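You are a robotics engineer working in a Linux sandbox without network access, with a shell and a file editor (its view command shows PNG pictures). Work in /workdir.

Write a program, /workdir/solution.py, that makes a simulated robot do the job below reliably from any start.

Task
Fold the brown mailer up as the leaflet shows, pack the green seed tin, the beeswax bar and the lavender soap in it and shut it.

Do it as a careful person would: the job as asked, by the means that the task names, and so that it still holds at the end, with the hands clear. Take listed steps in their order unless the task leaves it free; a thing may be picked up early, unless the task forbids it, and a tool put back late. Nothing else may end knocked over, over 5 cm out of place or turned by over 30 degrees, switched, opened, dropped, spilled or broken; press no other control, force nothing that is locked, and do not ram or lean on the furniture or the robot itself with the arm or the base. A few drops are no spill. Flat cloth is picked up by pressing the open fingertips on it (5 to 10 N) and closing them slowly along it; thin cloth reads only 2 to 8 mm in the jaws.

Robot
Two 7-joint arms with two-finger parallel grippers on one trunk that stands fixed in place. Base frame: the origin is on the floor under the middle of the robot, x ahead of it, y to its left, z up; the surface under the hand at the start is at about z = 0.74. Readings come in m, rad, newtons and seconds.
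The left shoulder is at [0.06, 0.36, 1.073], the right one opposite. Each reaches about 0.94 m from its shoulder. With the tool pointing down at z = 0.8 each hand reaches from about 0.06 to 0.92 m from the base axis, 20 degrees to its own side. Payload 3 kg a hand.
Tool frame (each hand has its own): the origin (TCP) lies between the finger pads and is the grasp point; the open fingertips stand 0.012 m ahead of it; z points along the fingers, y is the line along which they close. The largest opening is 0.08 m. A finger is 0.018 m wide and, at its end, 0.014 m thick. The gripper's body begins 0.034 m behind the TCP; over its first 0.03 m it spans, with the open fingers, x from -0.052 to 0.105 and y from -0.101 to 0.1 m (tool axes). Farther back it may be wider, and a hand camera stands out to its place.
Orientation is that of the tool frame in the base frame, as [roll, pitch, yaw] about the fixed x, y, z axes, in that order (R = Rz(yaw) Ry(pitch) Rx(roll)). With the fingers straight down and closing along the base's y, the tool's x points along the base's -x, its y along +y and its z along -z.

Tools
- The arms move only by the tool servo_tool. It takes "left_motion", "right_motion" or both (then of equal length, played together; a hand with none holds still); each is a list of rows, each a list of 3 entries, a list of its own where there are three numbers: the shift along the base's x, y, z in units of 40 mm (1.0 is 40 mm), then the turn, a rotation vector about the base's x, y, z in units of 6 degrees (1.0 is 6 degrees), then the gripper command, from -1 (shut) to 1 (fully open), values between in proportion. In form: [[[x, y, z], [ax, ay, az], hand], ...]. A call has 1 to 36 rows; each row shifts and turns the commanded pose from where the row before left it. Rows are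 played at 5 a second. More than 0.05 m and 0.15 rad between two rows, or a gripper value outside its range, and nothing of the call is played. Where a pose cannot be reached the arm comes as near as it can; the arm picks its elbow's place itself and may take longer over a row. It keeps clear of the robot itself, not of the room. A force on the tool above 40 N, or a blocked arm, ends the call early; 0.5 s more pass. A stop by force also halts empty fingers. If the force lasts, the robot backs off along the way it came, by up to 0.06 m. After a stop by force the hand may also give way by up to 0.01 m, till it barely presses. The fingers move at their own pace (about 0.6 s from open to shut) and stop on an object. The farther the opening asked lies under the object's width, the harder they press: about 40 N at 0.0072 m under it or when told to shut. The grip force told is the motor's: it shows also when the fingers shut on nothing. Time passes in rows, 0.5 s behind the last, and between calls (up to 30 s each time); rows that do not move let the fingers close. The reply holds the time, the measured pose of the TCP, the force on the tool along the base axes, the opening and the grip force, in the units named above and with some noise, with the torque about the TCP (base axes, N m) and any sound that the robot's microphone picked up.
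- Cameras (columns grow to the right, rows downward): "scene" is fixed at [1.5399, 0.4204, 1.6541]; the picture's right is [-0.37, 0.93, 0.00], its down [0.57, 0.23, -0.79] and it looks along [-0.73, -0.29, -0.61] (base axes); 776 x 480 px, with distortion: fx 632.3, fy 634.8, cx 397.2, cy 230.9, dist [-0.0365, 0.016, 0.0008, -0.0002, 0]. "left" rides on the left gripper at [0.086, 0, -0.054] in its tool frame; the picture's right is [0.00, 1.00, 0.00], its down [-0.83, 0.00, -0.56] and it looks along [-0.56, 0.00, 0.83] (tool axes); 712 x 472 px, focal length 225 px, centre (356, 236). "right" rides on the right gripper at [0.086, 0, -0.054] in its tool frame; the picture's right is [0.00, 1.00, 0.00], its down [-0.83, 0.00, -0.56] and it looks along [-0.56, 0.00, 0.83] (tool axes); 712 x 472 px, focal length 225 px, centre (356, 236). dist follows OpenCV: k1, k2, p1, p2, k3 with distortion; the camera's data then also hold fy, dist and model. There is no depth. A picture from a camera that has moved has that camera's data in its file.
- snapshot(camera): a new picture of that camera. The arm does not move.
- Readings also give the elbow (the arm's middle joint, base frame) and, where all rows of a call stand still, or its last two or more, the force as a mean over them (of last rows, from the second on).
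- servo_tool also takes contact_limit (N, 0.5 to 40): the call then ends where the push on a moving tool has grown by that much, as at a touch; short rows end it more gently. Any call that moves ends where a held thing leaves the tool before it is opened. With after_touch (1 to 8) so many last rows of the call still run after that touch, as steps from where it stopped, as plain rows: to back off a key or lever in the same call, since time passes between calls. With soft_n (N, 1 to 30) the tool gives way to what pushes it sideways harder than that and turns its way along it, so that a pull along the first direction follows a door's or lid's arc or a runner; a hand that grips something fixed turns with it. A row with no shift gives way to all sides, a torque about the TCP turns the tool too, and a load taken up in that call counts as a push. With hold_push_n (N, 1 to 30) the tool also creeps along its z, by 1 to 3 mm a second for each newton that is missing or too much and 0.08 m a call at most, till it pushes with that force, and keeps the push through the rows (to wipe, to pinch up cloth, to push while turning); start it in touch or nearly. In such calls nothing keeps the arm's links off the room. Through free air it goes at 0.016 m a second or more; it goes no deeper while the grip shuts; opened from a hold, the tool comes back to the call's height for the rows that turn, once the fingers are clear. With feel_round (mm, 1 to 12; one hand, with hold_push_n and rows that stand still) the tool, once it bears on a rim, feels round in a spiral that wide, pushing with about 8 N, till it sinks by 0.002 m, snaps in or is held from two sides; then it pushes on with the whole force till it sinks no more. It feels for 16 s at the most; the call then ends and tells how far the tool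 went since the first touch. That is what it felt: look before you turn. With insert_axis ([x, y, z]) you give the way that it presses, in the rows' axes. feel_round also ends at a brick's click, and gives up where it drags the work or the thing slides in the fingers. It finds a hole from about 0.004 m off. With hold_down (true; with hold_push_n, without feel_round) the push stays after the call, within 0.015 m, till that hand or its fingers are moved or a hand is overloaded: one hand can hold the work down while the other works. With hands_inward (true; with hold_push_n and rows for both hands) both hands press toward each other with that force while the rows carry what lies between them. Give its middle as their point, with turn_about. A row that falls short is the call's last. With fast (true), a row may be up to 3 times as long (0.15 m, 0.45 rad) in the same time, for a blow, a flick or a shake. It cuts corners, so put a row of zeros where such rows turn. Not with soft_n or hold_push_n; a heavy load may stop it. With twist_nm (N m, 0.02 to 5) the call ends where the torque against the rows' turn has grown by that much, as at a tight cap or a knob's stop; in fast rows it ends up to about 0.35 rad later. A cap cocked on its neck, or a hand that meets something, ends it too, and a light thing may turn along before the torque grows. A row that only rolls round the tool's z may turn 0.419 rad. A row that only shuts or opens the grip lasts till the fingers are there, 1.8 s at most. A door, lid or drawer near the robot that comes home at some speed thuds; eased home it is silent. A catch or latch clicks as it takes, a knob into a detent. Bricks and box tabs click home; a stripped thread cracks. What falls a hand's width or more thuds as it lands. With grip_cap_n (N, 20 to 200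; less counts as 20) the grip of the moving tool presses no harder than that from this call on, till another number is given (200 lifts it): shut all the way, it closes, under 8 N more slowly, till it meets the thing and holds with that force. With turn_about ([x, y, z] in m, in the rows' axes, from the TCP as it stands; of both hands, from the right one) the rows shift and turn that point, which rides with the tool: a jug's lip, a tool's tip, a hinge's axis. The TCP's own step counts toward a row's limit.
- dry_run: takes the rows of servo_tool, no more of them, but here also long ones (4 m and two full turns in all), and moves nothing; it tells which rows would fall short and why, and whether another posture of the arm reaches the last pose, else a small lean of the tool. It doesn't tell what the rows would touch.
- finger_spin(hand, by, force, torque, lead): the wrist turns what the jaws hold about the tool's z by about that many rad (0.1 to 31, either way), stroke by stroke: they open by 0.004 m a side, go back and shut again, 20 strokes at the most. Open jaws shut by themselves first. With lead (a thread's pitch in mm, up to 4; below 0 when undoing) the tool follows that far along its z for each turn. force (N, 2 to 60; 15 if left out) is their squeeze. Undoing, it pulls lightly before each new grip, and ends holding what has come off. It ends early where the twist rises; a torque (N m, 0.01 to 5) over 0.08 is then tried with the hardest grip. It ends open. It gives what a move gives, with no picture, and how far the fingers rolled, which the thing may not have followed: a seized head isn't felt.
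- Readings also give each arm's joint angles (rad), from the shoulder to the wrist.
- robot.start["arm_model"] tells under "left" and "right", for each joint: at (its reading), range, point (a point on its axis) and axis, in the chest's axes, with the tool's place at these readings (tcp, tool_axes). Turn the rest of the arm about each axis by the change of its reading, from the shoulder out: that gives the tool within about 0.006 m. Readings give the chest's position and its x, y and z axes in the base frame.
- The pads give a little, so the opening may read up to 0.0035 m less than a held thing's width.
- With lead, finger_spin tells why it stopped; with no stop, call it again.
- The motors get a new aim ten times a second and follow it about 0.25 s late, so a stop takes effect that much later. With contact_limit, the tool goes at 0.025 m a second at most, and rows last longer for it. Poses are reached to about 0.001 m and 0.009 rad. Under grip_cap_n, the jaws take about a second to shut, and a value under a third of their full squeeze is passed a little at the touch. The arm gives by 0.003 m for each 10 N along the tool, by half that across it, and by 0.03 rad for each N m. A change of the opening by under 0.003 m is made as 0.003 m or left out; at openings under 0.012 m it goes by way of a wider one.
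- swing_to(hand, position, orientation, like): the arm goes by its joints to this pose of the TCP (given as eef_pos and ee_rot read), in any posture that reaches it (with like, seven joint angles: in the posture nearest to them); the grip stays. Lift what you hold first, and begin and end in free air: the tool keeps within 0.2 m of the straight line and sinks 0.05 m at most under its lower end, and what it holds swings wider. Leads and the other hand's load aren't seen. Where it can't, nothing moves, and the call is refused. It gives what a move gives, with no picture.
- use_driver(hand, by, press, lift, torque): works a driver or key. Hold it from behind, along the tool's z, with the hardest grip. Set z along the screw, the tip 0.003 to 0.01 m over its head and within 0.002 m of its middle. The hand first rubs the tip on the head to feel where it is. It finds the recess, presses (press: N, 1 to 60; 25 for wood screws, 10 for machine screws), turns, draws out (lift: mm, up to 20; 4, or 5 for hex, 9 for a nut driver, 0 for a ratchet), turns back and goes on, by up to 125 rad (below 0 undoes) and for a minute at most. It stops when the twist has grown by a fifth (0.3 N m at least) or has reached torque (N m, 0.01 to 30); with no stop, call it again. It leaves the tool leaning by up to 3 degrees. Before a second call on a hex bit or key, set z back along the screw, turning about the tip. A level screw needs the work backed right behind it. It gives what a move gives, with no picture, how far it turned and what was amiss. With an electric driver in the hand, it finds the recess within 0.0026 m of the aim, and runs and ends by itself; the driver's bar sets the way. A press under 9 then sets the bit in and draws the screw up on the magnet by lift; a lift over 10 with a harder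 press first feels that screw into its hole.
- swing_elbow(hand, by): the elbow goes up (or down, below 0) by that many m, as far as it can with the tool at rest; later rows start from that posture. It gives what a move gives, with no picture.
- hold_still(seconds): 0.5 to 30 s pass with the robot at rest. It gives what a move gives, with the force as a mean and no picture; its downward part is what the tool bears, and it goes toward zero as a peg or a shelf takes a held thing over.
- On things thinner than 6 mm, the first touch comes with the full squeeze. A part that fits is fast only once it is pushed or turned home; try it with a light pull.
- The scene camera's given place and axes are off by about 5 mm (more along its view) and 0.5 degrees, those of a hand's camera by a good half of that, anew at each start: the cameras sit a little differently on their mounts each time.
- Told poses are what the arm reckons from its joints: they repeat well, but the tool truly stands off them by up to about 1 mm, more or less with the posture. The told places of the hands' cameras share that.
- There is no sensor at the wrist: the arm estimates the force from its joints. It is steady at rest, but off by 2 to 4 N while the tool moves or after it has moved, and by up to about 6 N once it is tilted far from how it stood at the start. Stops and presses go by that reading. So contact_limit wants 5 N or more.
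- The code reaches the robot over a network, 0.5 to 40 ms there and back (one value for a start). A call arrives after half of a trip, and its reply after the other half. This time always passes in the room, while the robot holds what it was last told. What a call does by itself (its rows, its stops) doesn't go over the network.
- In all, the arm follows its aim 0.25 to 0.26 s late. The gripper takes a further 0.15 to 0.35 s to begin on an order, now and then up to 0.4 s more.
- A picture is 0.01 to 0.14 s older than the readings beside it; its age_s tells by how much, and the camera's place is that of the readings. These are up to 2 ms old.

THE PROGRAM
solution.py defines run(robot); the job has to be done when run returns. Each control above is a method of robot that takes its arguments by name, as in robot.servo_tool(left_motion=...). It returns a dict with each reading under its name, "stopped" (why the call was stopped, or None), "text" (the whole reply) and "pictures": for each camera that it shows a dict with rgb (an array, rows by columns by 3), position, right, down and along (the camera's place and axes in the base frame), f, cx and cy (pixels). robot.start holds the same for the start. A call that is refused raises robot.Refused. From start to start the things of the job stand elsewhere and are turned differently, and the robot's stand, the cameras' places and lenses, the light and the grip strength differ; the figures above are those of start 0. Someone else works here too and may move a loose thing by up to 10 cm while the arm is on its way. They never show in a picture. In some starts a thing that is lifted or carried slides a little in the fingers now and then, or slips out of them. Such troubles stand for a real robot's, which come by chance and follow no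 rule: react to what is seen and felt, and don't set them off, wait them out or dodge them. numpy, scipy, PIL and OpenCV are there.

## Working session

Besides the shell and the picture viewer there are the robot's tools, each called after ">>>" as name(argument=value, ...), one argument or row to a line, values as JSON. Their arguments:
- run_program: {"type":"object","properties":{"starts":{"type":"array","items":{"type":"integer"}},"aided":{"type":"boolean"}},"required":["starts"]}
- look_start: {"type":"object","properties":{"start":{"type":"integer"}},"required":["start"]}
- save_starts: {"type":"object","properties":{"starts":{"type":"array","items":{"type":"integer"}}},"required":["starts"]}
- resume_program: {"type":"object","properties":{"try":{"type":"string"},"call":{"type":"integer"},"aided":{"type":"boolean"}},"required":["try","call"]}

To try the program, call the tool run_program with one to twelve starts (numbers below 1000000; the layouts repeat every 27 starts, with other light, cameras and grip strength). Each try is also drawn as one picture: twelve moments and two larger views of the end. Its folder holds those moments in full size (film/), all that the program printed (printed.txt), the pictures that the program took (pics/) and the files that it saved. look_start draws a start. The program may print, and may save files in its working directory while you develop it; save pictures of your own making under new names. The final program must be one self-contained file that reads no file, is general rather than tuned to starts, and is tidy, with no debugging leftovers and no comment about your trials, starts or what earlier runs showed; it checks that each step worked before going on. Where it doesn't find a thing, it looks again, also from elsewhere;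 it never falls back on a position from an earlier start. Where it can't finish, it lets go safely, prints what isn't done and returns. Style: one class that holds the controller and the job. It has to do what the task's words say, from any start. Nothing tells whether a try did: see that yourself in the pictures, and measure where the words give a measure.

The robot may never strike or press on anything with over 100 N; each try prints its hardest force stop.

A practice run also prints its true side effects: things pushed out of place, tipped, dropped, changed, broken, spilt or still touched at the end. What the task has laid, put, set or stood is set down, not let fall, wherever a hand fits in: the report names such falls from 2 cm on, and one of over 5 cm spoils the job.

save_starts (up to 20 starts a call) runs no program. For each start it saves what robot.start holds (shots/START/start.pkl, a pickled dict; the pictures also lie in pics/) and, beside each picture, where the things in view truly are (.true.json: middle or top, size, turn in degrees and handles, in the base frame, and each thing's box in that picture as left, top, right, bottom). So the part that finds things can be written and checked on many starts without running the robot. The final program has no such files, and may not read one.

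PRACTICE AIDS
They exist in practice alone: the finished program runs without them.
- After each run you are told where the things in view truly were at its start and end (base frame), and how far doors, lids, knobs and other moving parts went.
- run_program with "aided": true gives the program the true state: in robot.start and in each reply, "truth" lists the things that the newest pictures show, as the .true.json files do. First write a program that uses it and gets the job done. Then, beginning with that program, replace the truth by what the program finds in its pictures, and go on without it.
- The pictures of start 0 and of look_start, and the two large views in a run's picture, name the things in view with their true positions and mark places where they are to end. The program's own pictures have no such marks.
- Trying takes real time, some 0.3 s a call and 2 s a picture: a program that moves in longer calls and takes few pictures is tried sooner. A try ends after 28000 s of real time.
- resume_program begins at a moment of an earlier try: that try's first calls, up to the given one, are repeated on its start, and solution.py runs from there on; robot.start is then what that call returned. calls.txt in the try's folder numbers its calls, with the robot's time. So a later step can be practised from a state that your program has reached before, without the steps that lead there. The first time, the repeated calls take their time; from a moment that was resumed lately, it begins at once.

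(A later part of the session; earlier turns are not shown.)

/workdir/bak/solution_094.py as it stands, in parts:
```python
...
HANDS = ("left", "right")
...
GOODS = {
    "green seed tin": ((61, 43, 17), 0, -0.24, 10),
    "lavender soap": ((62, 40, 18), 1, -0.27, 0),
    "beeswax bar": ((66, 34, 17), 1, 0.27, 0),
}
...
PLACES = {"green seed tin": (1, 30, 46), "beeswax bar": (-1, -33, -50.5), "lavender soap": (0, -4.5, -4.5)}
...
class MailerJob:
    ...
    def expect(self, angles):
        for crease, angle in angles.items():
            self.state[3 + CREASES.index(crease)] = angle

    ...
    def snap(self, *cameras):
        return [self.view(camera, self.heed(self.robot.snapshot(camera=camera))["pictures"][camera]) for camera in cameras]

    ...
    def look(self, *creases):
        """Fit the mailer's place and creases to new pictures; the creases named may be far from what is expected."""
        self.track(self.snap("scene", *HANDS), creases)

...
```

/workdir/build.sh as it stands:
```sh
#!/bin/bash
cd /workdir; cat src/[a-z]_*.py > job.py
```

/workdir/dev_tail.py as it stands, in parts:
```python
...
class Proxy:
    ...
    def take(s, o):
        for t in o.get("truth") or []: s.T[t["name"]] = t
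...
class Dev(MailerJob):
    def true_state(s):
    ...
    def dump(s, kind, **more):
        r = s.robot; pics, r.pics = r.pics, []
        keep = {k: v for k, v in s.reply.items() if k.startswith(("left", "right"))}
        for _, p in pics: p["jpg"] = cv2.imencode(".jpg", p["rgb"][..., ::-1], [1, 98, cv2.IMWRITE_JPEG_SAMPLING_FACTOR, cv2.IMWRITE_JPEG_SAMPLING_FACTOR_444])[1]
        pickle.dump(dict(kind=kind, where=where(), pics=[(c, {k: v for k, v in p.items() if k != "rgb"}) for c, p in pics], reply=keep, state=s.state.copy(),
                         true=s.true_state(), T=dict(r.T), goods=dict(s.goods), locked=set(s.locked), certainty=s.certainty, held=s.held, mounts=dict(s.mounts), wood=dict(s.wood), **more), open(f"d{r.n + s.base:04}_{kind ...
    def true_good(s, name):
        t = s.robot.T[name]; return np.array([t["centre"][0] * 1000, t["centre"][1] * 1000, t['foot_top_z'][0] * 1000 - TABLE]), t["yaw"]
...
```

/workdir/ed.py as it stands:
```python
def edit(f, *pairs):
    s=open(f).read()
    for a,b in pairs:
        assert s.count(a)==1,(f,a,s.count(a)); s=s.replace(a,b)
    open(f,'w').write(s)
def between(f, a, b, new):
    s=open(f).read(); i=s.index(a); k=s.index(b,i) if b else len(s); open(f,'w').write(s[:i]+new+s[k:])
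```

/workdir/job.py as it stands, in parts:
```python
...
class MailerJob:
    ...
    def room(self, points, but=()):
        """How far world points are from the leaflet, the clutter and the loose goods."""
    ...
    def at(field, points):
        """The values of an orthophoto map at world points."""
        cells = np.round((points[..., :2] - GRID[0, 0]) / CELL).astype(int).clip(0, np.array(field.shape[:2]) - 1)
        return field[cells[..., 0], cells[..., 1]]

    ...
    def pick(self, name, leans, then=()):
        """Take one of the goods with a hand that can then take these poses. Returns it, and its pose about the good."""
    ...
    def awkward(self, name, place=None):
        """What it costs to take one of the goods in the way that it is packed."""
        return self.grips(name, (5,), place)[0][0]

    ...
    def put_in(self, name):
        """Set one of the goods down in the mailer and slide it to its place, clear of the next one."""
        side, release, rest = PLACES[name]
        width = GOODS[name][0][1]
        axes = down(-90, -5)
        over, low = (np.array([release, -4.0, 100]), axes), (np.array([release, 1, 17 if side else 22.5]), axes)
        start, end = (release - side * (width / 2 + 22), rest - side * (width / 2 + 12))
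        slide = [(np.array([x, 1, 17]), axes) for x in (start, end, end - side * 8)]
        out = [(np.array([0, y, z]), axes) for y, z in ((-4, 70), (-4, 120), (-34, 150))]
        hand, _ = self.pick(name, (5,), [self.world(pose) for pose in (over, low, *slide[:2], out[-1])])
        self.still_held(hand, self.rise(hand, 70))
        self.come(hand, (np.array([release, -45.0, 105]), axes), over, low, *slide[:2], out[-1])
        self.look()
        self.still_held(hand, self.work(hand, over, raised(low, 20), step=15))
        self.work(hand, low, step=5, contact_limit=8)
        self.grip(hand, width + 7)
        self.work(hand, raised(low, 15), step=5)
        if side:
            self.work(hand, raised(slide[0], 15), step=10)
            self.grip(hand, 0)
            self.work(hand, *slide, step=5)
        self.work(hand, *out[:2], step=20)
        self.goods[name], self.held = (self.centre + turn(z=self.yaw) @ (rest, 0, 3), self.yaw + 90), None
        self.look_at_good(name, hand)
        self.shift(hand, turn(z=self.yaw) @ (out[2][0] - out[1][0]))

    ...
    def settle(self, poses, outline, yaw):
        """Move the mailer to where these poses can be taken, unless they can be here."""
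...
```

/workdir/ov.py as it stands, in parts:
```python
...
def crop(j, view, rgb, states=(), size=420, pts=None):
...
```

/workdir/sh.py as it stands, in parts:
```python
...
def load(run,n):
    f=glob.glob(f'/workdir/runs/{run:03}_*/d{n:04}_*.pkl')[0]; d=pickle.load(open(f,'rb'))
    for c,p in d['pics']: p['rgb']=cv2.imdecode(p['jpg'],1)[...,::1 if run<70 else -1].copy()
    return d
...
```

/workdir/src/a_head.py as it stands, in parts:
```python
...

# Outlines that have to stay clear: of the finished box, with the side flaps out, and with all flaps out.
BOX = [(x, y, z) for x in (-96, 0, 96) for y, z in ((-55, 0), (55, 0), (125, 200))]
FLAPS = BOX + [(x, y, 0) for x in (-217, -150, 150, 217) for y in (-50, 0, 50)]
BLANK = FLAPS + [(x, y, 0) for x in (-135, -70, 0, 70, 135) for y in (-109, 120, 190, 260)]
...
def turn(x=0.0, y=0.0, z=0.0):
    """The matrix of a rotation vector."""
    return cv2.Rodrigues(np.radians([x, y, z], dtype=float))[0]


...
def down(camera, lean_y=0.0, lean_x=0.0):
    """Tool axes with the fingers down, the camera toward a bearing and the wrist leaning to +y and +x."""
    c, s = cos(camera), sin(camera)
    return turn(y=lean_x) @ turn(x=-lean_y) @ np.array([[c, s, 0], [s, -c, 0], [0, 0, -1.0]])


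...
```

```bash
cd /workdir; cat > /tmp/mont2.py <<'E'
import sys, glob
from PIL import Image, ImageDraw
run=sys.argv[1]
dirs=sorted(glob.glob(f"runs/{run}_start*"))
M=Image.new("RGB",(6*320,200*((len(dirs)+1)//2)))
for i,d in enumerate(dirs):
    im=Image.open(d+"/film.png").convert("RGB").crop((320,400,1280,600))
    ImageDraw.Draw(im).text((4,184),d.split('_')[1],fill=(255,255,0))
    M.paste(im,(i%2*960,i//2*200))
M.save(f"/tmp/last_{run}.png")
E
python3 /tmp/mont2.py 094; cat dev_tail.py; cat mkdev.sh
```

```text
# ======================================================================= development harness
import builtins, pickle, time, os, traceback, glob
np.set_printoptions(precision=1, suppress=True, linewidth=220)
NAMES = {"front": "front wall", "back": "back wall", "lid": "lid", "tuck": "tuck flap"}
for _s, _w in ((1, "right"), (-1, "left")):
    for _k, _n in (("front ear", "front ear"), ("back ear", "back ear"), ("outer", "outer wall"), ("top", "wall top"), ("inner", "inner wall"), ("wing", "lid wing")):
        NAMES[_k, _s] = f"{_w} {_n}"
SHORT = {k: "".join(w[0] for w in n.split()) if n != "lid" else n for k, n in NAMES.items()}
def log(*a):
    with open("log.txt", "a") as f: builtins.print(*a, file=f)
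def where():
    f = sys._getframe(); o = []
    while f:
        if f.f_code.co_name in vars(MailerJob) and f.f_code.co_name not in ("move", "go", "work", "come", "attempt", "run", "shift", "snap", "track"): o.append(f"{f.f_code.co_name}:{f.f_lineno}")
        f = f.f_back
    return "<".join(o[:3])
class Proxy:
    def __init__(s, robot):
        s.r = robot; s.start = robot.start; s.Refused = robot.Refused; s.n = 0; s.T = {}; s.job = None; s.take(robot.start); s.pics = []
    def take(s, o):
        for t in o.get("truth") or []: s.T[t["name"]] = t
    def __getattr__(s, name):
        def call(**kw):
            try: o = getattr(s.r, name)(**kw)
            except s.Refused as e:
                s.n += 1; log(s.n, "REFUSED", name, str(e)[:200], where()); raise
            s.n += 1; s.take(o); j = s.job
            if name == "snapshot": s.pics.append((kw["camera"], o["pictures"][kw["camera"]])); return o
            old, j.reply = j.reply, o
            hands = [h for h in HANDS if h + "_motion" in kw or kw.get("hand") == h or name == "servo_tool" and j.pressing == h and o["stopped"]] or HANDS
            txt = " | ".join(f"{h[0]} {j.local(j.pose(h)[0])} e{j.local(j.pose(h)[0]) - j.local(j.aim[h][0]) if name != 'swing_to' else ''} F{np.array(o[h + '_wrist_force']) @ turn(z=j.yaw)} g{j.opening(h):.1f}" for h in hands)
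            j.reply = old
            extra = [l for l in o["text"].split("\n") if "heard" in l or "out of reach" in l]
            if "roll_side" in where() and len(hands) == 1 and j.pose(hands[0])[0][2] < 64:
                o_, t_, i_ = (s.T.get(f"brown mailer {hands[0]} {n}", {"now": 0})["now"] for n in ("outer wall", "wall top", "inner wall"))
                if i_ > 55: extra.append(f"[o{o_} t{t_} i{i_} x{93.3 + 58 * cos(o_) + 6.9 * cos(o_ + t_) + 59.4 * cos(o_ + t_ + i_):.2f} z{1.5 + 58 * sin(o_) + 6.9 * sin(o_ + t_) + 56.4 * sin(o_ + t_ + i_):.2f}]")
            log(f"  {s.n} {o['clock']:.0f}s {where()} {txt} {s.brief()}", *extra, "STOP " + o["stopped"][:110] if o["stopped"] else "")
            return o
        return call
    last = {}
    def brief(s, full=False):
        if "brown mailer" not in s.T: return ""
        m = s.T["brown mailer"]; now = {SHORT[k]: s.T["brown mailer " + n]["now"] for k, n in NAMES.items() if "brown mailer " + n in s.T}
        now.update(x=m["centre"][0] * 1000, y=m["centre"][1] * 1000, yaw=m["yaw"], tilt=m["tilt"])
        for k, t in s.T.items():
            if k in GOODS or k == "mailer leaflet": now.update({k.split()[-1] + "X": t["centre"][0] * 1000, k.split()[-1] + "Y": t["centre"][1] * 1000})
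        ch = {k: v for k, v in now.items() if abs(v - s.last.get(k, 0)) > 1.4 or full and abs(v) > 1.4}; s.last = {**s.last, **ch}
        return " ".join(f"{k}={v:.0f}" for k, v in ch.items())
class Dev(MailerJob):
    def true_state(s):
        T = s.robot.T; st = s.state.copy()
        if "brown mailer" in T:
            m = T["brown mailer"]; st[:3] = *np.array(m["centre"][:2]) * 1000, s.yaw + wrap(m["yaw"] - s.yaw)
            piv = [(T["brown mailer " + NAMES[k]]["pivot"], PANELS[k][1]) for k in ("front", "back", ("outer", 1), ("outer", -1)) if "brown mailer " + NAMES[k] in T]
            if len(piv) == 4 and m["tilt"] < 2:
                W, L = (np.array([p[i][:2] for p in piv], float) for i in (0, 1)); W *= 1000
                st[:2] = (W.mean(0) * 4 + st[:2]) / 5; W -= W.mean(0)
                st[2] += 0.6 * wrap(np.degrees(np.arctan2((L[:, 0] * W[:, 1] - L[:, 1] * W[:, 0]).sum(), (L * W).sum())) - st[2])
        for i, k in enumerate(CREASES):
            if "brown mailer " + NAMES[k] in T: st[3 + i] = T["brown mailer " + NAMES[k]]["now"]
        return st
    def dump(s, kind, **more):
        r = s.robot; pics, r.pics = r.pics, []
        keep = {k: v for k, v in s.reply.items() if k.startswith(("left", "right"))}
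        for _, p in pics: p["jpg"] = cv2.imencode(".jpg", p["rgb"][..., ::-1], [1, 98, cv2.IMWRITE_JPEG_SAMPLING_FACTOR, cv2.IMWRITE_JPEG_SAMPLING_FACTOR_444])[1]
        pickle.dump(dict(kind=kind, where=where(), pics=[(c, {k: v for k, v in p.items() if k != "rgb"}) for c, p in pics], reply=keep, state=s.state.copy(),
                         true=s.true_state(), T=dict(r.T), goods=dict(s.goods), locked=set(s.locked), certainty=s.certainty, held=s.held, mounts=dict(s.mounts), wood=dict(s.wood), **more), open(f"d{r.n + s.base:04}_{kind}.pkl", "wb"))
    def true_good(s, name):
        t = s.robot.T[name]; return np.array([t["centre"][0] * 1000, t["centre"][1] * 1000, t['foot_top_z'][0] * 1000 - TABLE]), t["yaw"]
    def view(s, camera, picture):
        v = super().view(camera, picture)
        if s.siding is None: s.surveyed.append((camera, picture, {k: v for k, v in s.reply.items() if k.startswith(("left", "right"))}))
        return v
    def calibrate(s, views):
        pickle.dump(dict(views=s.surveyed, state=s.state.copy(), true=s.true_state(), T=dict(s.robot.T)), open("survey.pkl", "wb")); s.robot.pics = []
        super().calibrate(views); log("  CALIB", *s.mounts.values(), "err", (s.state - s.true_state())[:3], "scores", np.array([s.agreement([v], 0.8)[0] for v in views]))
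    def good_err(s, name, seen):
        return f"ERR {seen[0] - s.true_good(name)[0]} {wrap(2 * (seen[1] - s.true_good(name)[1])) / 2:.0f} t{s.robot.T[name]['tilt']}" if name in s.robot.T else ""
    def seek_good(s, name, views):
        seen = super().seek_good(name, views); log(f"  {s.robot.n} SEEK {name} {seen[0]} {seen[1]:.0f} {s.good_err(name, seen)}")
        if s.siding is not None: s.dump("seek", name=name)
        return seen
    def plan_work(s):
        super().plan_work(); l = s.robot.T.get("mailer leaflet"); log("  PLAN", s.work_place, "from", s.state[:3], "leaflet", s.leaflet, *(("err", (s.leaflet[0] - np.array(l["centre"]) * 1000) @ turn(z=s.leaflet[1]) + (0, 96.5, 0)) if l and s.leaflet else ()))
    def track(s, views, creases, swing=40):
        if swing != 40: log("TROUBLE wide search", [round(f[0]) for f in s.fits]); return super().track(views, creases, swing)
        s.dump("look", creases=creases); was = s.state.copy(); true = s.true_state(); t = time.time()
        s.fits = []
        try: super().track(views, creases)
        finally:
            if "track" in TRUTH: s.state = true
            log(f"  {s.robot.n} LOOK {where()} {time.time() - t:.0f}s", [round(f[0]) for f in s.fits], f"moved {(s.state - was)[:3]}", " ".join(f"{SHORT[k]}={s.angle(k):.0f}" for k in creases if abs(s.angle(k)) > 3),
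                *(("ERR", (s.state - true)[:3], " ".join(f"{SHORT[k]}={e:.0f}" for k, e in zip(CREASES, (s.state - true)[3:]) if abs(e) > 3.5)) if s.robot.T else ()))
    def agreement(s, views, scale, *a):
        v = super().agreement(views, scale, *a)
        if scale == 0.8 and hasattr(s, "fits"): s.fits.append((v[0], s.state.copy()))
        return v
    def look_at_good(s, name, hand):
        was = dict(s.goods)
        try: d = super().look_at_good(name, hand)
        finally: s.dump("good", name=name, hand=hand, was=was)
        log(f"  {s.robot.n} GOOD {name} {s.goods[name][0]} {s.goods[name][1]:.0f} moved {d:.1f} {s.good_err(name, s.goods[name])}"); return d
    tripped = ()
    def grip(s, hand, gap, force=200):
        super().grip(hand, gap, force)
        stage = (15, 42, 22, 15, 32)[(int(abs(s.robot.start["left_eef_pos"][0]) * 1e4) + 2 * (hand == "left")) % 5]
        if "trip" in TRUTH and "roll_side" in where() and "let_go" not in where() and hand not in s.tripped and gap == stage:
            s.tripped += (hand,); raise RuntimeError(f"tripped at gap {gap}")
    def recover(s, creases):
        try: super().recover(creases)
        except Exception as e: log("TROUBLE in recover", repr(e)[:200], "<".join(f"{f.name}:{f.lineno}" for f in traceback.extract_tb(e.__traceback__)[:0:-1])); raise
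    def attempt(s, name, work, done, creases):
        s.index += 1
        if s.index < s.first: return True
        if s.index > LAST: return False
        keep = {k: v for k, v in vars(s).items() if k not in ("robot", "reply", "surveyed", "first", "base")}
        pickle.dump((keep, s.robot.T, s.robot.n + s.base), open(f"step{s.index:02}.pkl", "wb"))
        t = time.time(); log(f"== step {s.index} {name} at call {s.robot.n + s.base}")
        tries = [0]
        def logged():
            tries[0] += 1
            if tries[0] > TRIES: raise SystemExit
            try: work()
            except Exception as e: log("TROUBLE", repr(e)[:200], "<".join(f"{f.name}:{f.lineno}" for f in traceback.extract_tb(e.__traceback__)[:0:-1])); raise
            finally: log(f"-- {name}: {s.robot.brief(True)} est {s.state}")
        try: ok = super().attempt(name, logged, done, creases)
        except SystemExit: ok = False
        log(f"== {'ok' if ok else 'FAILED'} {name} tries {tries[0]} real {time.time() - t:.0f}s"); return ok
import sys
def run(robot):
    p = Proxy(robot); j = Dev(p); p.job = j; j.surveyed = []; j.index = -1; j.first = 0; j.base = 0
    if RESUME:
        keep, T, j.base = pickle.load(open(f"/workdir/runs/{RESUME[0]}/step{RESUME[1]:02}.pkl", "rb")); vars(j).update(keep); p.T = {**T, **p.T}
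        j.first, j.index = RESUME[1], -1; j.pressing = None; j.aim = {h: j.pose(h) for h in HANDS}; j.gap = {h: j.opening(h) for h in HANDS}; j.state = j.true_state(); j.look()
    try: j.run()
    except Exception: log(traceback.format_exc()); raise
#!/bin/bash
# usage: mkdev.sh "truth parts" resume last tries
cd /workdir; ./build.sh; cat job.py dev_tail.py > solution.py
echo "TRUTH='${1}'.split(); RESUME=${2:-None}; LAST=${3:-99}; TRIES=${4:-4}" >> solution.py; python3 -c "import solution"
```

View /tmp/last_094.png

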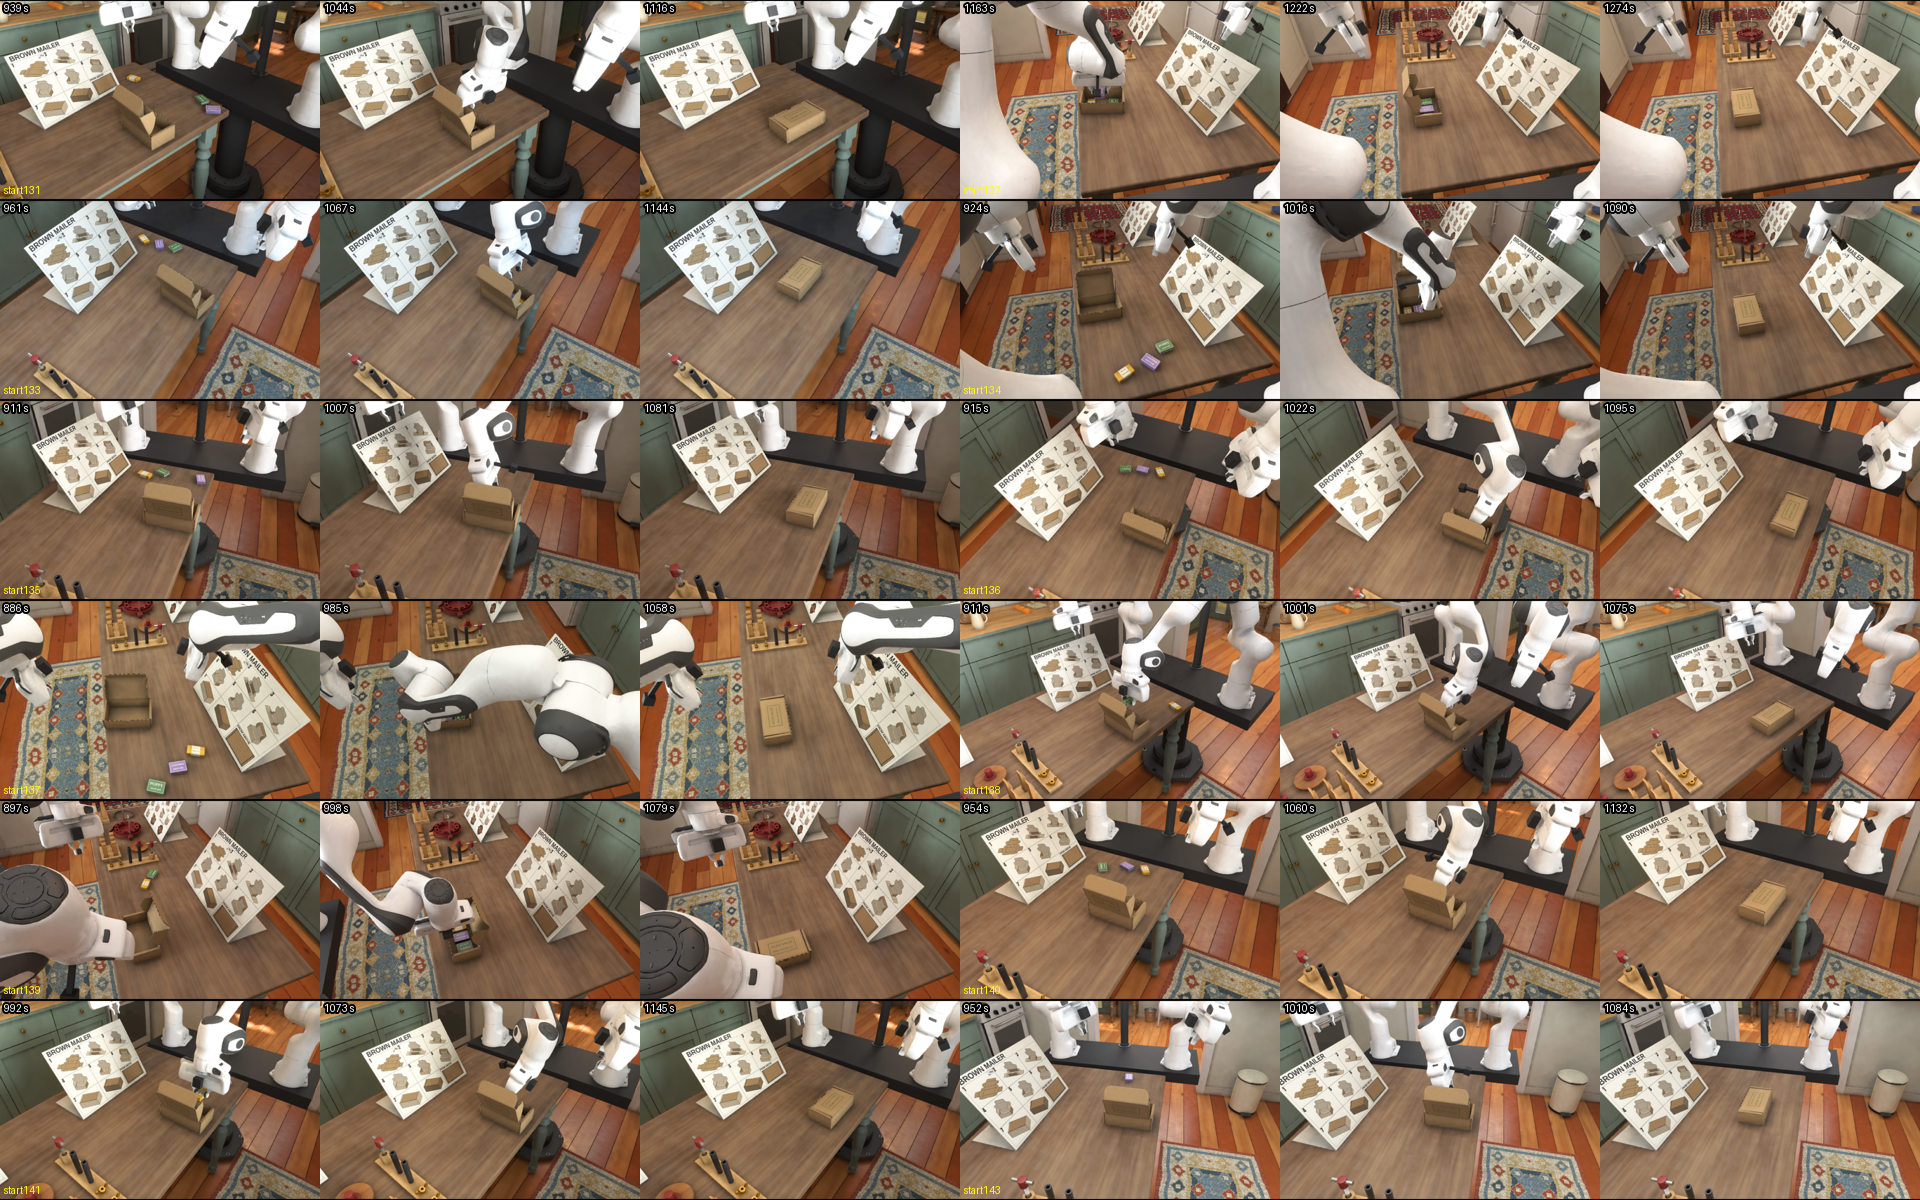

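```bash
cd /workdir; cp -r src bak/src_094
cat > /tmp/e1.py <<'E'
from ed import edit
edit("dev_tail.py", ("j.state = j.true_state(); j.look()", """j.state = j.true_state()
        if len(RESUME) > 2:
            j.first = RESUME[2]; j.stowed = set(GOODS)
            square = {(part, side): 90 for part in ("outer", "top", "inner", "front ear", "back ear") for side in (1, -1)}
            j.locked.update(square); j.expect({("wing", 1): 96, ("wing", -1): 96}); p.T = {}; p.take(robot.start); j.snap("scene", *HANDS); j.state = j.true_state(); j.expect(square)
            j.goods = {n: j.true_good(n) for n in list(PLACES)[j.first - 13:]}
            pickle.dump(({k: v for k, v in vars(j).items() if k not in ("robot", "reply", "surveyed")}, {k: v for k, v in j.reply.items() if k != "pictures"}, p.T), open("resumed.pkl", "wb"))
        j.look()"""))
E
PYTHONPATH=.:$PYTHONPATH python3 /tmp/e1.py; ./mkdev.sh "" None 1 6
```

```text
(no output)
```

>>> run_program(
  starts=[132],
  aided=true,
)

```text
start 132: the program ran to its end; ended at 164 s after 133 calls; force stops 0; side effects: none; picture: runs/095_start132/film.png
truly, at the start (base frame, m): brown mailer middle [0.573, -0.05, 0.741], turned 29.0 degrees; green seed tin middle [0.815, 0.108, 0.748], turned -62.0 degrees; brown mailer inside top [0.571, -0.047, 0.743], turned 29.0 degrees; beeswax bar middle [0.866, -0.021, 0.748], turned 130.0 degrees; lavender soap middle [0.274, 0.087, 0.749], turned 59.0 degrees; mailer leaflet middle [0.569, -0.328, 0.873], turned -169.0 degrees; brown mailer front wall middle [0.611, -0.12, 0.741], turned to 0.0 degrees (shut 90.0, open 0.0); brown mailer left front ear middle [0.512, -0.173, 0.741], turned to -0.0 degrees (shut 90.0, open 0.0); brown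 mailer right front ear middle [0.709, -0.065, 0.741], turned to -0.0 degrees (shut 90.0, open 0.0); brown mailer left outer wall middle [0.465, -0.109, 0.741], turned to -0.0 degrees (shut 90.0, open 0.0); brown mailer left wall top middle [0.437, -0.124, 0.741], turned to -0.0 degrees (shut 90.0, open 0.0); brown mailer left inner wall middle [0.409, -0.14, 0.741], turned to -0.0 degrees (shut 90.0, open 0.0); brown mailer right lid wing middle [0.587, 0.14, 0.741], turned to 0.0 degrees (shut 90.0, open 0.0); brown mailer right outer wall middle [0.68, 0.009, 0.741], turned to -0.0 degrees (shut 90.0, open 0.0); brown mailer back wall middle [0.534, 0.021, 0.741], turned to -0.0 degrees (shut 90.0, open 0.0); brown mailer right wall top middle [0.709, 0.024, 0.741], turned to -0.0 degrees (shut 90.0, open 0.0)
truly, at the end (base frame, m): brown mailer middle [0.573, -0.05, 0.741], turned 29.0 degrees; green seed tin middle [0.301, -0.051, 0.748], turned -55.0 degrees; brown mailer inside top [0.571, -0.047, 0.743], turned 29.0 degrees; beeswax bar middle [0.313, 0.164, 0.748], turned 145.0 degrees; lavender soap middle [0.274, 0.087, 0.749], turned 59.0 degrees; mailer leaflet middle [0.569, -0.328, 0.873], turned -169.0 degrees; brown mailer tuck flap middle [0.46, 0.156, 0.741], turned to -0.0 degrees (shut 90.0, open 0.0); brown mailer lid middle [0.496, 0.09, 0.741], turned to -0.0 degrees (shut 90.0, open 0.0); brown mailer right lid wing middle [0.587, 0.14, 0.741], turned to 0.0 degrees (shut 90.0, open 0.0); brown mailer left front ear middle [0.512, -0.173, 0.741], turned to -0.0 degrees (shut 90.0, open 0.0); brown mailer back wall middle [0.534, 0.021, 0.741], turned to -0.0 degrees (shut 90.0, open 0.0); brown mailer right back ear middle [0.633, 0.073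, 0.741], turned to 0.0 degrees (shut 90.0, open 0.0); brown mailer left wall top middle [0.437, -0.124, 0.741], turned to -0.0 degrees (shut 90.0, open 0.0); brown mailer left outer wall middle [0.465, -0.109, 0.741], turned to -0.0 degrees (shut 90.0, open 0.0); brown mailer left inner wall middle [0.409, -0.14, 0.741], turned to -0.0 degrees (shut 90.0, open 0.0); brown mailer left lid wing middle [0.406, 0.04, 0.741], turned to 0.0 degrees (shut 90.0, open 0.0)
truly, parts that move: brown mailer front wall turns from 90 (shut) to 0 (open) degrees: 0 at the start, 0 to 0 on the way, 0 at the end; brown mailer left front ear turns from 90 (shut) to 0 (open) degrees: -0 at the start, -0 to -0 on the way, -0 at the end; brown mailer right front ear turns from 90 (shut) to 0 (open) degrees: -0 at the start, -0 to -0 on the way, -0 at the end; brown mailer left outer wall turns from 90 (shut) to 0 (open) degrees: -0 at the start, -0 to -0 on the way, -0 at the end; brown mailer left wall top turns from 90 (shut) to 0 (open) degrees: -0 at the start, -0 to -0 on the way, -0 at the end; brown mailer left inner wall turns from 90 (shut) to 0 (open) degrees: -0 at the start, -0 to -0 on the way, -0 at the end; brown mailer right lid wing turns from 90 (shut) to 0 (open) degrees: 0 at the start, 0 to 0 on the way, 0 at the end; brown mailer right outer wall turns from 90 (shut) to 0 (open) degrees: -0 at the start, -0 to -0 on the way, -0 at the end
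making room: stopped in row 4 (left hand): the held thing left the tool; the commanded pose is now the measured one
making room: stopped in row 7 (right hand): the held thing left the tool; the commanded pose is now the measured one
Not done: laying the blank out, raising the front wall, creasing the back wall, standing both walls up, folding the right ears in, folding the left ears in, locking the left wall, locking the right wall, folding the right wing, folding the left wing, folding the tuck flap, packing the green seed tin, packing the beeswax bar, packing the lavender soap, shutting the lid
```

```bash
cd /workdir; ./mkdev.sh "" "('095_start132',1,14)" 14 1
```

```text
(no output)
```

>>> resume_program(
  try="094_start132",
  call=564,
  aided=true,
)

```text
start 132: the program crashed; ended at 938 s after 6 calls; force stops 2, the hardest at 46 N; side effects: swap wax is still touched; swap tin was dropped, not set down; green seed tin was let fall 8 cm into its place; picture: runs/096_start132/film.png
truly, at the start (base frame, m): brown mailer middle [0.573, -0.05, 0.741], turned 29.0 degrees; green seed tin middle [0.815, 0.108, 0.748], turned -62.0 degrees; brown mailer inside top [0.571, -0.047, 0.743], turned 29.0 degrees; beeswax bar middle [0.866, -0.021, 0.748], turned 130.0 degrees; lavender soap middle [0.274, 0.087, 0.749], turned 59.0 degrees; mailer leaflet middle [0.569, -0.328, 0.873], turned -169.0 degrees; brown mailer front wall middle [0.611, -0.12, 0.741], turned to 0.0 degrees (shut 90.0, open 0.0); brown mailer left front ear middle [0.512, -0.173, 0.741], turned to -0.0 degrees (shut 90.0, open 0.0); brown mailer right front ear middle [0.709, -0.065, 0.741], turned to -0.0 degrees (shut 90.0, open 0.0); brown mailer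 left outer wall middle [0.465, -0.109, 0.741], turned to -0.0 degrees (shut 90.0, open 0.0); brown mailer left wall top middle [0.437, -0.124, 0.741], turned to -0.0 degrees (shut 90.0, open 0.0); brown mailer left inner wall middle [0.409, -0.14, 0.741], turned to -0.0 degrees (shut 90.0, open 0.0); brown mailer right lid wing middle [0.587, 0.14, 0.741], turned to 0.0 degrees (shut 90.0, open 0.0); brown mailer right outer wall middle [0.68, 0.009, 0.741], turned to -0.0 degrees (shut 90.0, open 0.0); brown mailer back wall middle [0.534, 0.021, 0.741], turned to -0.0 degrees (shut 90.0, open 0.0); brown mailer right wall top middle [0.709, 0.024, 0.741], turned to -0.0 degrees (shut 90.0, open 0.0)
truly, at the end (base frame, m): brown mailer middle [0.586, -0.042, 0.743], turned 40.0 degrees; green seed tin middle [0.401, -0.12, 0.752], turned -100.0 degrees; brown mailer inside top [0.584, -0.039, 0.744], turned 40.0 degrees; beeswax bar middle [0.521, 0.298, 1.057], turned 110.0 degrees; lavender soap middle [0.274, 0.087, 0.749], turned 59.0 degrees; brown mailer tuck flap middle [0.469, 0.095, 0.849], turned to 66.8 degrees (shut 90.0, open 0.0); brown mailer left lid wing middle [0.414, 0.001, 0.796], turned to 0.7 degrees (shut 90.0, open 0.0); brown mailer left front ear middle [0.547, -0.168, 0.765], turned to -19.1 degrees (shut 90.0, open 0.0); brown mailer front wall middle [0.628, -0.091, 0.77], turned to 61.9 degrees (shut 90.0, open 0.0); brown mailer lid middle [0.493, 0.068, 0.796], turned to 6.8 degrees (shut 90.0, open 0.0); brown mailer right lid wing middle [0.571, 0.135, 0.796], turned to -1.3 degrees (shut 90.0, open 0.0); brown mailer left back ear middle [0.451, -0.057, 0.754], turned to -1.5 degrees (shut 90.0, open 0.0); brown mailer left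 outer wall middle [0.493, -0.122, 0.744], turned to 2.6 degrees (shut 90.0, open 0.0); brown mailer left wall top middle [0.468, -0.143, 0.745], turned to -2.1 degrees (shut 90.0, open 0.0); mailer leaflet middle [0.569, -0.328, 0.873], turned -169.0 degrees; brown mailer back wall middle [0.536, 0.017, 0.755], turned to 28.6 degrees (shut 90.0, open 0.0)
truly, parts that move: brown mailer front wall turns from 90 (shut) to 0 (open) degrees: 0 at the start, 0 to 134.6 on the way, 61.9 at the end; brown mailer left front ear turns from 90 (shut) to 0 (open) degrees: -0 at the start, -29 to -0 on the way, -19.1 at the end; brown mailer right front ear turns from 90 (shut) to 0 (open) degrees: -0 at the start, -1.4 to -0 on the way, -1.1 at the end; brown mailer left outer wall turns from 90 (shut) to 0 (open) degrees: -0 at the start, -0 to 18.7 on the way, 2.6 at the end; brown mailer left wall top turns from 90 (shut) to 0 (open) degrees: -0 at the start, -2.1 to 11.4 on the way, -2.1 at the end; brown mailer left inner wall turns from 90 (shut) to 0 (open) degrees: -0 at the start, -2 to 10.4 on the way, -1.9 at the end; brown mailer right lid wing turns from 90 (shut) to 0 (open) degrees: 0 at the start, -1.5 to 0 on the way, -1.3 at the end; brown mailer right outer wall turns from 90 (shut) to 0 (open) degrees: -0 at the start, -1.4 to 1.2 on the way, 0.4 at the end
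Traceback (most recent call last):
  File "solution.py", line 2039, in run
    j.look()
    ~~~~~~^^
  File "solution.py", line 930, in look
    self.track(self.snap("scene", *HANDS), creases)
    ~~~~~~~~~~^^^^^^^^^^^^^^^^^^^^^^^^^^^^^^^^^^^^^
  File "solution.py", line 1987, in track
    try: super().track(views, creases)
         ~~~~~~~~~~~~~^^^^^^^^^^^^^^^^
  File "solution.py", line 926, in track
    return self.track(views, creases, 180)
           ~~~~~~~~~~^^^^^^^^^^^^^^^^^^^^^
  File "solution.py", line 1984, in track
    if swing != 40: log("TROUBLE wide search", [round(f[0]) for f in s.fits]); return super().track(views, creases, swing)
                                                                                      ~~~~~~~~~~~~~^^^^^^^^^^^^^^^^^^^^^^^
  File "solution.py", line 925, in track
    raise RuntimeError("the mailer is not to be made out")
RuntimeError: the mailer is not to be made out
```

```bash
cd /workdir; d=$(ls -d runs/096*); echo $d; cut -c1-220 $d/log.txt | head -30
```

```text
runs/096_start132
TROUBLE wide search [38, -28]
  6 LOOK look:930 4s [38, -28, 38, -65] moved [0. 0. 0.]  ERR [0. 0. 0.] lfe=109 lbe=92 low=87 lwt=92
```

```bash
cd /workdir; cat mock.py | head -70; cat mall.sh; ls runs/093_start200 | grep -v '^d0' | tr '\n' ' '; grep "== step" runs/093_start200/log.txt | tail -6
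```

```text
import pickle,sys,time,inspect,os,json,warnings
os.environ['OMP_NUM_THREADS']=os.environ['OPENBLAS_NUM_THREADS']='1'
from job import *
from t0 import truth
np.set_printoptions(precision=0,suppress=True,linewidth=200); cv2.setNumThreads(1)
class Refused(Exception): pass
class Fake:
    Refused=Refused
    def __init__(s,S):
        s.start=S; s.q={h:np.array(S[h+'_joint angles']) for h in HANDS}; s.gap={h:80. for h in HANDS}; s.hold={h:0 for h in HANDS}
        s.cmd={}; s.calls=0; s.t=0; s.w={}
    def bind(s,j):
        assert len(j.spheres("left",s.q["left"]))-len(j.hand_spheres())==ARM
        s.j=j
        for h in HANDS: s.sync(h)
        j.reply=s.out(); j.aim={h:j.pose(h) for h in HANDS}
    def sync(s,h):
        F=s.j.chain(h,s.q[h])[7]; s.cmd[h]=(F[:3,3]-TIP*F[:3,2],F[:3,:3])
    trace=None
    def out(s,hs=()):
        if s.trace and s.step.startswith(s.trace):
            w='<'.join(f"{f[0].f_code.co_name}:{f[0].f_lineno}" for f in s.stack() if f[0].f_code.co_name not in('move','go','work','come','attempt','run','shift','grip') and f[0].f_code.co_filename.endswith('job.py'))
            for h in hs:
                F=s.j.chain(h,s.q[h])[7]; print('   ',h[0],F[:3,3],f"cam {bearing(F[:3,0]):.0f} lean {np.degrees(np.arccos(min(1,-F[2,2]))):.0f}",s.q[h]*100,w)
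        o={'stopped':None,'text':'heard: click','clock':s.t}
        for h in HANDS:
            F=s.j.chain(h,s.q[h])[7]
            o[h+'_eef_pos']=(F[:3,3]-TIP*F[:3,2]+TABLE*UP)/1000; o[h+'_ee_rot']=Rotation.from_matrix(F[:3,:3]).as_euler('xyz')
            o[h+'_joint angles']=s.q[h].copy(); o[h+'_finger_gap']=max(s.gap[h],s.hold[h])/1000; o[h+'_wrist_force']=[0,0,0]
        return o
    def note(s,k,v,tag=''):
        if v<s.w.get(k,(1e9,))[0]:
            s.w[k]=(v,tag+'<'.join(f"{f.function}:{f.lineno}" for f in [inspect.getframeinfo(x[0],0) for x in s.stack()] if f.function not in('move','go','work','come','attempt','run','shift','grip') and f.filename.endswith('job.py')) if v<s.lim[k] else '')
    lim={'limb':18,'shove':6,'arms':4,'room':3,'miss':-2,'link':15,'joint':-1,'card':0}
    def stack(s):
        f=sys._getframe(); o=[]
        while f: o.append((f,)); f=f.f_back
        return o
    def check(s,hs,swing=False):
        j=s.j; B={h:j.spheres(h,s.q[h],max(s.gap[h],s.hold[h])) for h in HANDS}
        n=len(j.hand_spheres()); D=np.linalg.norm(B['left'][:,None,:3]-B['right'][:,:3],axis=2)-B['left'][:,3:]-B['right'][:,3]
        nm=['upper']*4+['elbow']*3+['fore']*3+['bar']*4+['bulge']+['w6']*2+['body']*14+['finger']*6+['cam']*2+['box']*3+['wrist']*4
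        a,b=np.unravel_index(D.argmin(),D.shape); s.note('arms',D.min(),f'L{nm[a]}-R{nm[b]} ')
        D[ARM:,ARM:]=99; a,b=np.unravel_index(D.argmin(),D.shape); s.note('limb',D.min(),f'L{nm[a]}-R{nm[b]} ')
        for h in hs:
            b=B[h]
            if j.clutter is not None: s.note('room',(j.room(b[:,:3],GOODS if 'pick' in [f[0].f_code.co_name for f in s.stack()] or s.step in('making room',) else ())-b[:,3]).min())
            card=j.card_points(); card=np.c_[card,np.zeros(len(card))]
            cols=np.array([(*SHOULDER[side][:2], z, 70) for side in HANDS for z in (20, 100, 180)])
            for tag,v,o in(('table',b[:-n,2]-b[:-n,3],0),('card',j.apart(b[2:-n],card),2),('col',j.apart(b[2:],cols),2)): s.note('link',v.min(),f'{h[0]}{nm[o+v.argmin()]}-{tag} ')
            if swing: s.note('card',j.apart(b,card).min())
            v=100*np.abs(s.q[h]-j.limits).min(0); s.note('joint',v.min(),f'{h[0]}{v.argmin()+1} ')
    def servo_tool(s,left_motion=None,right_motion=None,**kw):
        M={h:m for h,m in zip(HANDS,(left_motion,right_motion)) if m}; n=len(next(iter(M.values()))); acc=0
        assert n<=36 and all(len(m)==n for m in M.values())
        s.calls+=1; s.t+=n*.2+.5
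        for i in range(n):
            for h in M:
                d,a,g=M[h][i]; d=np.array(d)*40; a=np.array(a)*6
                assert np.linalg.norm(d)<=50 and np.linalg.norm(a)<=8.59 and -1<=g<=1,(d,a,g)
                p,R=s.cmd[h]; s.cmd[h]=(p+d,turn(*a)@R); acc+=np.linalg.norm(d)+3*np.linalg.norm(a); g=(g+1)*40
                if g==0 and s.gap[h]>0:
                    fs={f[0].f_code.co_name:f[0] for f in s.stack()}
                    s.hold[h]=fs['pick'].f_locals['width'] if 'pick' in fs else 3 if 'take_hold' in fs else 0
                if g>s.hold[h]: s.hold[h]=0
                s.gap[h]=g
            if acc>25 or i==n-1:
                acc=0
                for h in M:
                    p,R=s.cmd[h]
#!/bin/bash
# mall.sh [first [last]]
cd /workdir; ./build.sh; a=${1:-0}; b=${2:-26}
python3 mock.py $(seq $a 2 $b) > /tmp/m1.txt 2>&1 & python3 mock.py $(seq $((a+1)) 2 $b) > /tmp/m2.txt 2>&1; wait; cat /tmp/m1.txt /tmp/m2.txt | grep -v ' == ' | sort -n -s -k1,1 | cut -c1-250
calls.txt film.png log.txt printed.txt solution.py step00.pkl step01.pkl step02.pkl step03.pkl step04.pkl step05.pkl step06.pkl step07.pkl step08.pkl step09.pkl step10.pkl step11.pkl step12.pkl step13.pkl step14.pkl step15.pkl step16.pkl survey.pkl == step 11 folding the left wing at call 524
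== step 12 folding the tuck flap at call 549
== step 13 packing the green seed tin at call 579
== step 14 packing the beeswax bar at call 604
== step 15 packing the lavender soap at call 628
== step 16 shutting the lid at call 649
```

```bash
cd /workdir; cat > /tmp/e2.py <<'E'
from ed import edit
edit("src/a_head.py", ("""# Outlines that have to stay clear: of the finished box, with the side flaps out, and with all flaps out.
BOX = [(x, y, z) for x in (-96, 0, 96) for y, z in ((-55, 0), (55, 0), (125, 200))]
""", """# Outlines that have to stay clear: of the finished box, with room for a hand round it, with the side flaps out and with all out.
BOX = [(x, y, z) for x in (-96, 0, 96) for y, z in ((-55, 0), (55, 0), (125, 200))]
ROOMY = BOX + [(x, y, 0) for x in range(-165, 166, 30) for y in range(-130, 171, 30)]
"""))
edit("src/e_goods.py", ("""        hand, _ = self.pick(name, (5,), [self""", """        if self.awkward(name) > 25:
            self.settle({hand: [over, low] for hand in HANDS}, ROOMY, -90)
        hand, _ = self.pick(name, (5,), [self"""))
E
PYTHONPATH=.:$PYTHONPATH python3 /tmp/e2.py; ./build.sh; cat > t10.py <<'E'
import os; os.environ['OMP_NUM_THREADS']='1'
import pickle,sys,time
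from job import *
np.set_printoptions(precision=0,suppress=True,linewidth=200)
rng=np.random.default_rng(int(sys.argv[1]))
class J(MailerJob):
    def __init__(s): pass
    def carry(s,place,yaw): s.state[:3]=*place[:2],yaw
    def review(s): pass
for st in range(200,212):
    for k in range(4):
        keep,T,n=pickle.load(open(f"runs/093_start{st}/step14.pkl","rb")); j=J(); vars(j).update(keep)
        name="beeswax bar"; a0=j.awkward(name)
        while True:
            p=np.array([rng.uniform(-190,190),rng.uniform(-150,60 if k<3 else 170),0]); y=rng.uniform(0,180)
            j.goods[name]=(j.centre+turn(z=j.yaw)@p,y)
            box=np.array([(x,yy,0) for x in np.linspace(-96,96,30) for yy in np.linspace(-54,54,20)])@turn(z=j.yaw).T+j.centre
            if j.room(box).min()>0 and j.at(j.support,j.goods[name][0])>15 and j.awkward(name)>25: break
        a1=j.awkward(name); was=j.state[:3].copy(); axes=down(-90,-5); t=time.time()
        j.settle({h:[(np.array([-33,-4.,100]),axes),(np.array([-33,1,17.]),axes)] for h in HANDS},ROOMY,-90)
        a2=j.awkward(name)
        if a2>22 or np.abs(j.state[:3]-was).max()>130 or k==0: print(st,f"{a0:.0f}",p[:2],f"{y:.0f} awk {a1:.0f}->{a2:.0f}",was,j.state[:3]-was,f"sup {j.at(j.support,j.centre):.0f} {time.time()-t:.1f}s")
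E
python3 t10.py 1
```

```text
200 2 [ -18. -122.] 73 awk 52->2 [ 648.  197. -450.] [  36. -120.  -10.] sup 228 0.2s
200 2 [ 35. -95.] 151 awk 42->2 [ 648.  197. -450.] [  72. -156.  -10.] sup 264 0.1s
200 2 [109. -89.] 144 awk 50->2 [ 648.  197. -450.] [  84. -168.  -10.] sup 276 0.1s
201 2 [-181.   -9.] 165 awk 44->2 [655. 167. -92.] [  0. -48.   0.] sup 120 0.1s
201 2 [140. -17.] 146 awk 70->70 [655. 167. -92.] [0. 0. 0.] sup 120 0.1s
201 2 [ 33. 119.] 131 awk 64->2 [655. 167. -92.] [ -72. -228.  -10.] sup 48 0.1s
202 2 [-71. -84.] 104 awk 56->2 [582.  82. -90.] [96.  0.  0.] sup 128 0.1s
203 2 [131.  47.] 4 awk 81->2 [636.  37. -91.] [12. 72.  0.] sup 52 0.1s
203 2 [117. 102.] 165 awk 27->2 [636.  37. -91.] [-132.    0.    0.] sup 124 0.1s
204 2 [177. -54.] 151 awk 44->2 [610. 210. -99.] [-132.   48.   10.] sup 56 0.1s
205 2 [169.  21.] 176 awk 61->2 [611. 186. -89.] [-60.  36.   0.] sup 88 0.2s
205 2 [ 56. -91.] 128 awk 52->2 [611. 186. -89.] [  96. -132.    0.] sup 256 0.2s
206 2 [159.  30.] 40 awk 27->2 [ 610.   83. -101.] [12. 60.  0.] sup 64 0.2s
207 2 [122. -79.] 124 awk 55->2 [612.  76. -89.] [108. -48.   0.] sup 172 0.1s
208 2 [ -9. -88.] 104 awk 41->2 [609. 103. -89.] [ 84. -48.   0.] sup 156 0.2s
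209 2 [-97. -88.] 172 awk 29->2 [608. 100. -90.] [  36. -108.    0.] sup 220 0.2s
209 2 [-69.  86.] 66 awk 148->2 [608. 100. -90.] [-132.  -12.    0.] sup 124 0.2s
210 2 [ 122. -100.] 144 awk 47->2 [610.  33. -91.] [ 84. -12.   0.] sup 136 0.2s
211 2 [129.   6.] 175 awk 67->67 [606.  64. -88.] [0. 0. 0.] sup 92 0.1s
211 2 [135.  31.] 67 awk 43->2 [606.  64. -88.] [-180.   12.  -10.] sup 80 0.2s
```

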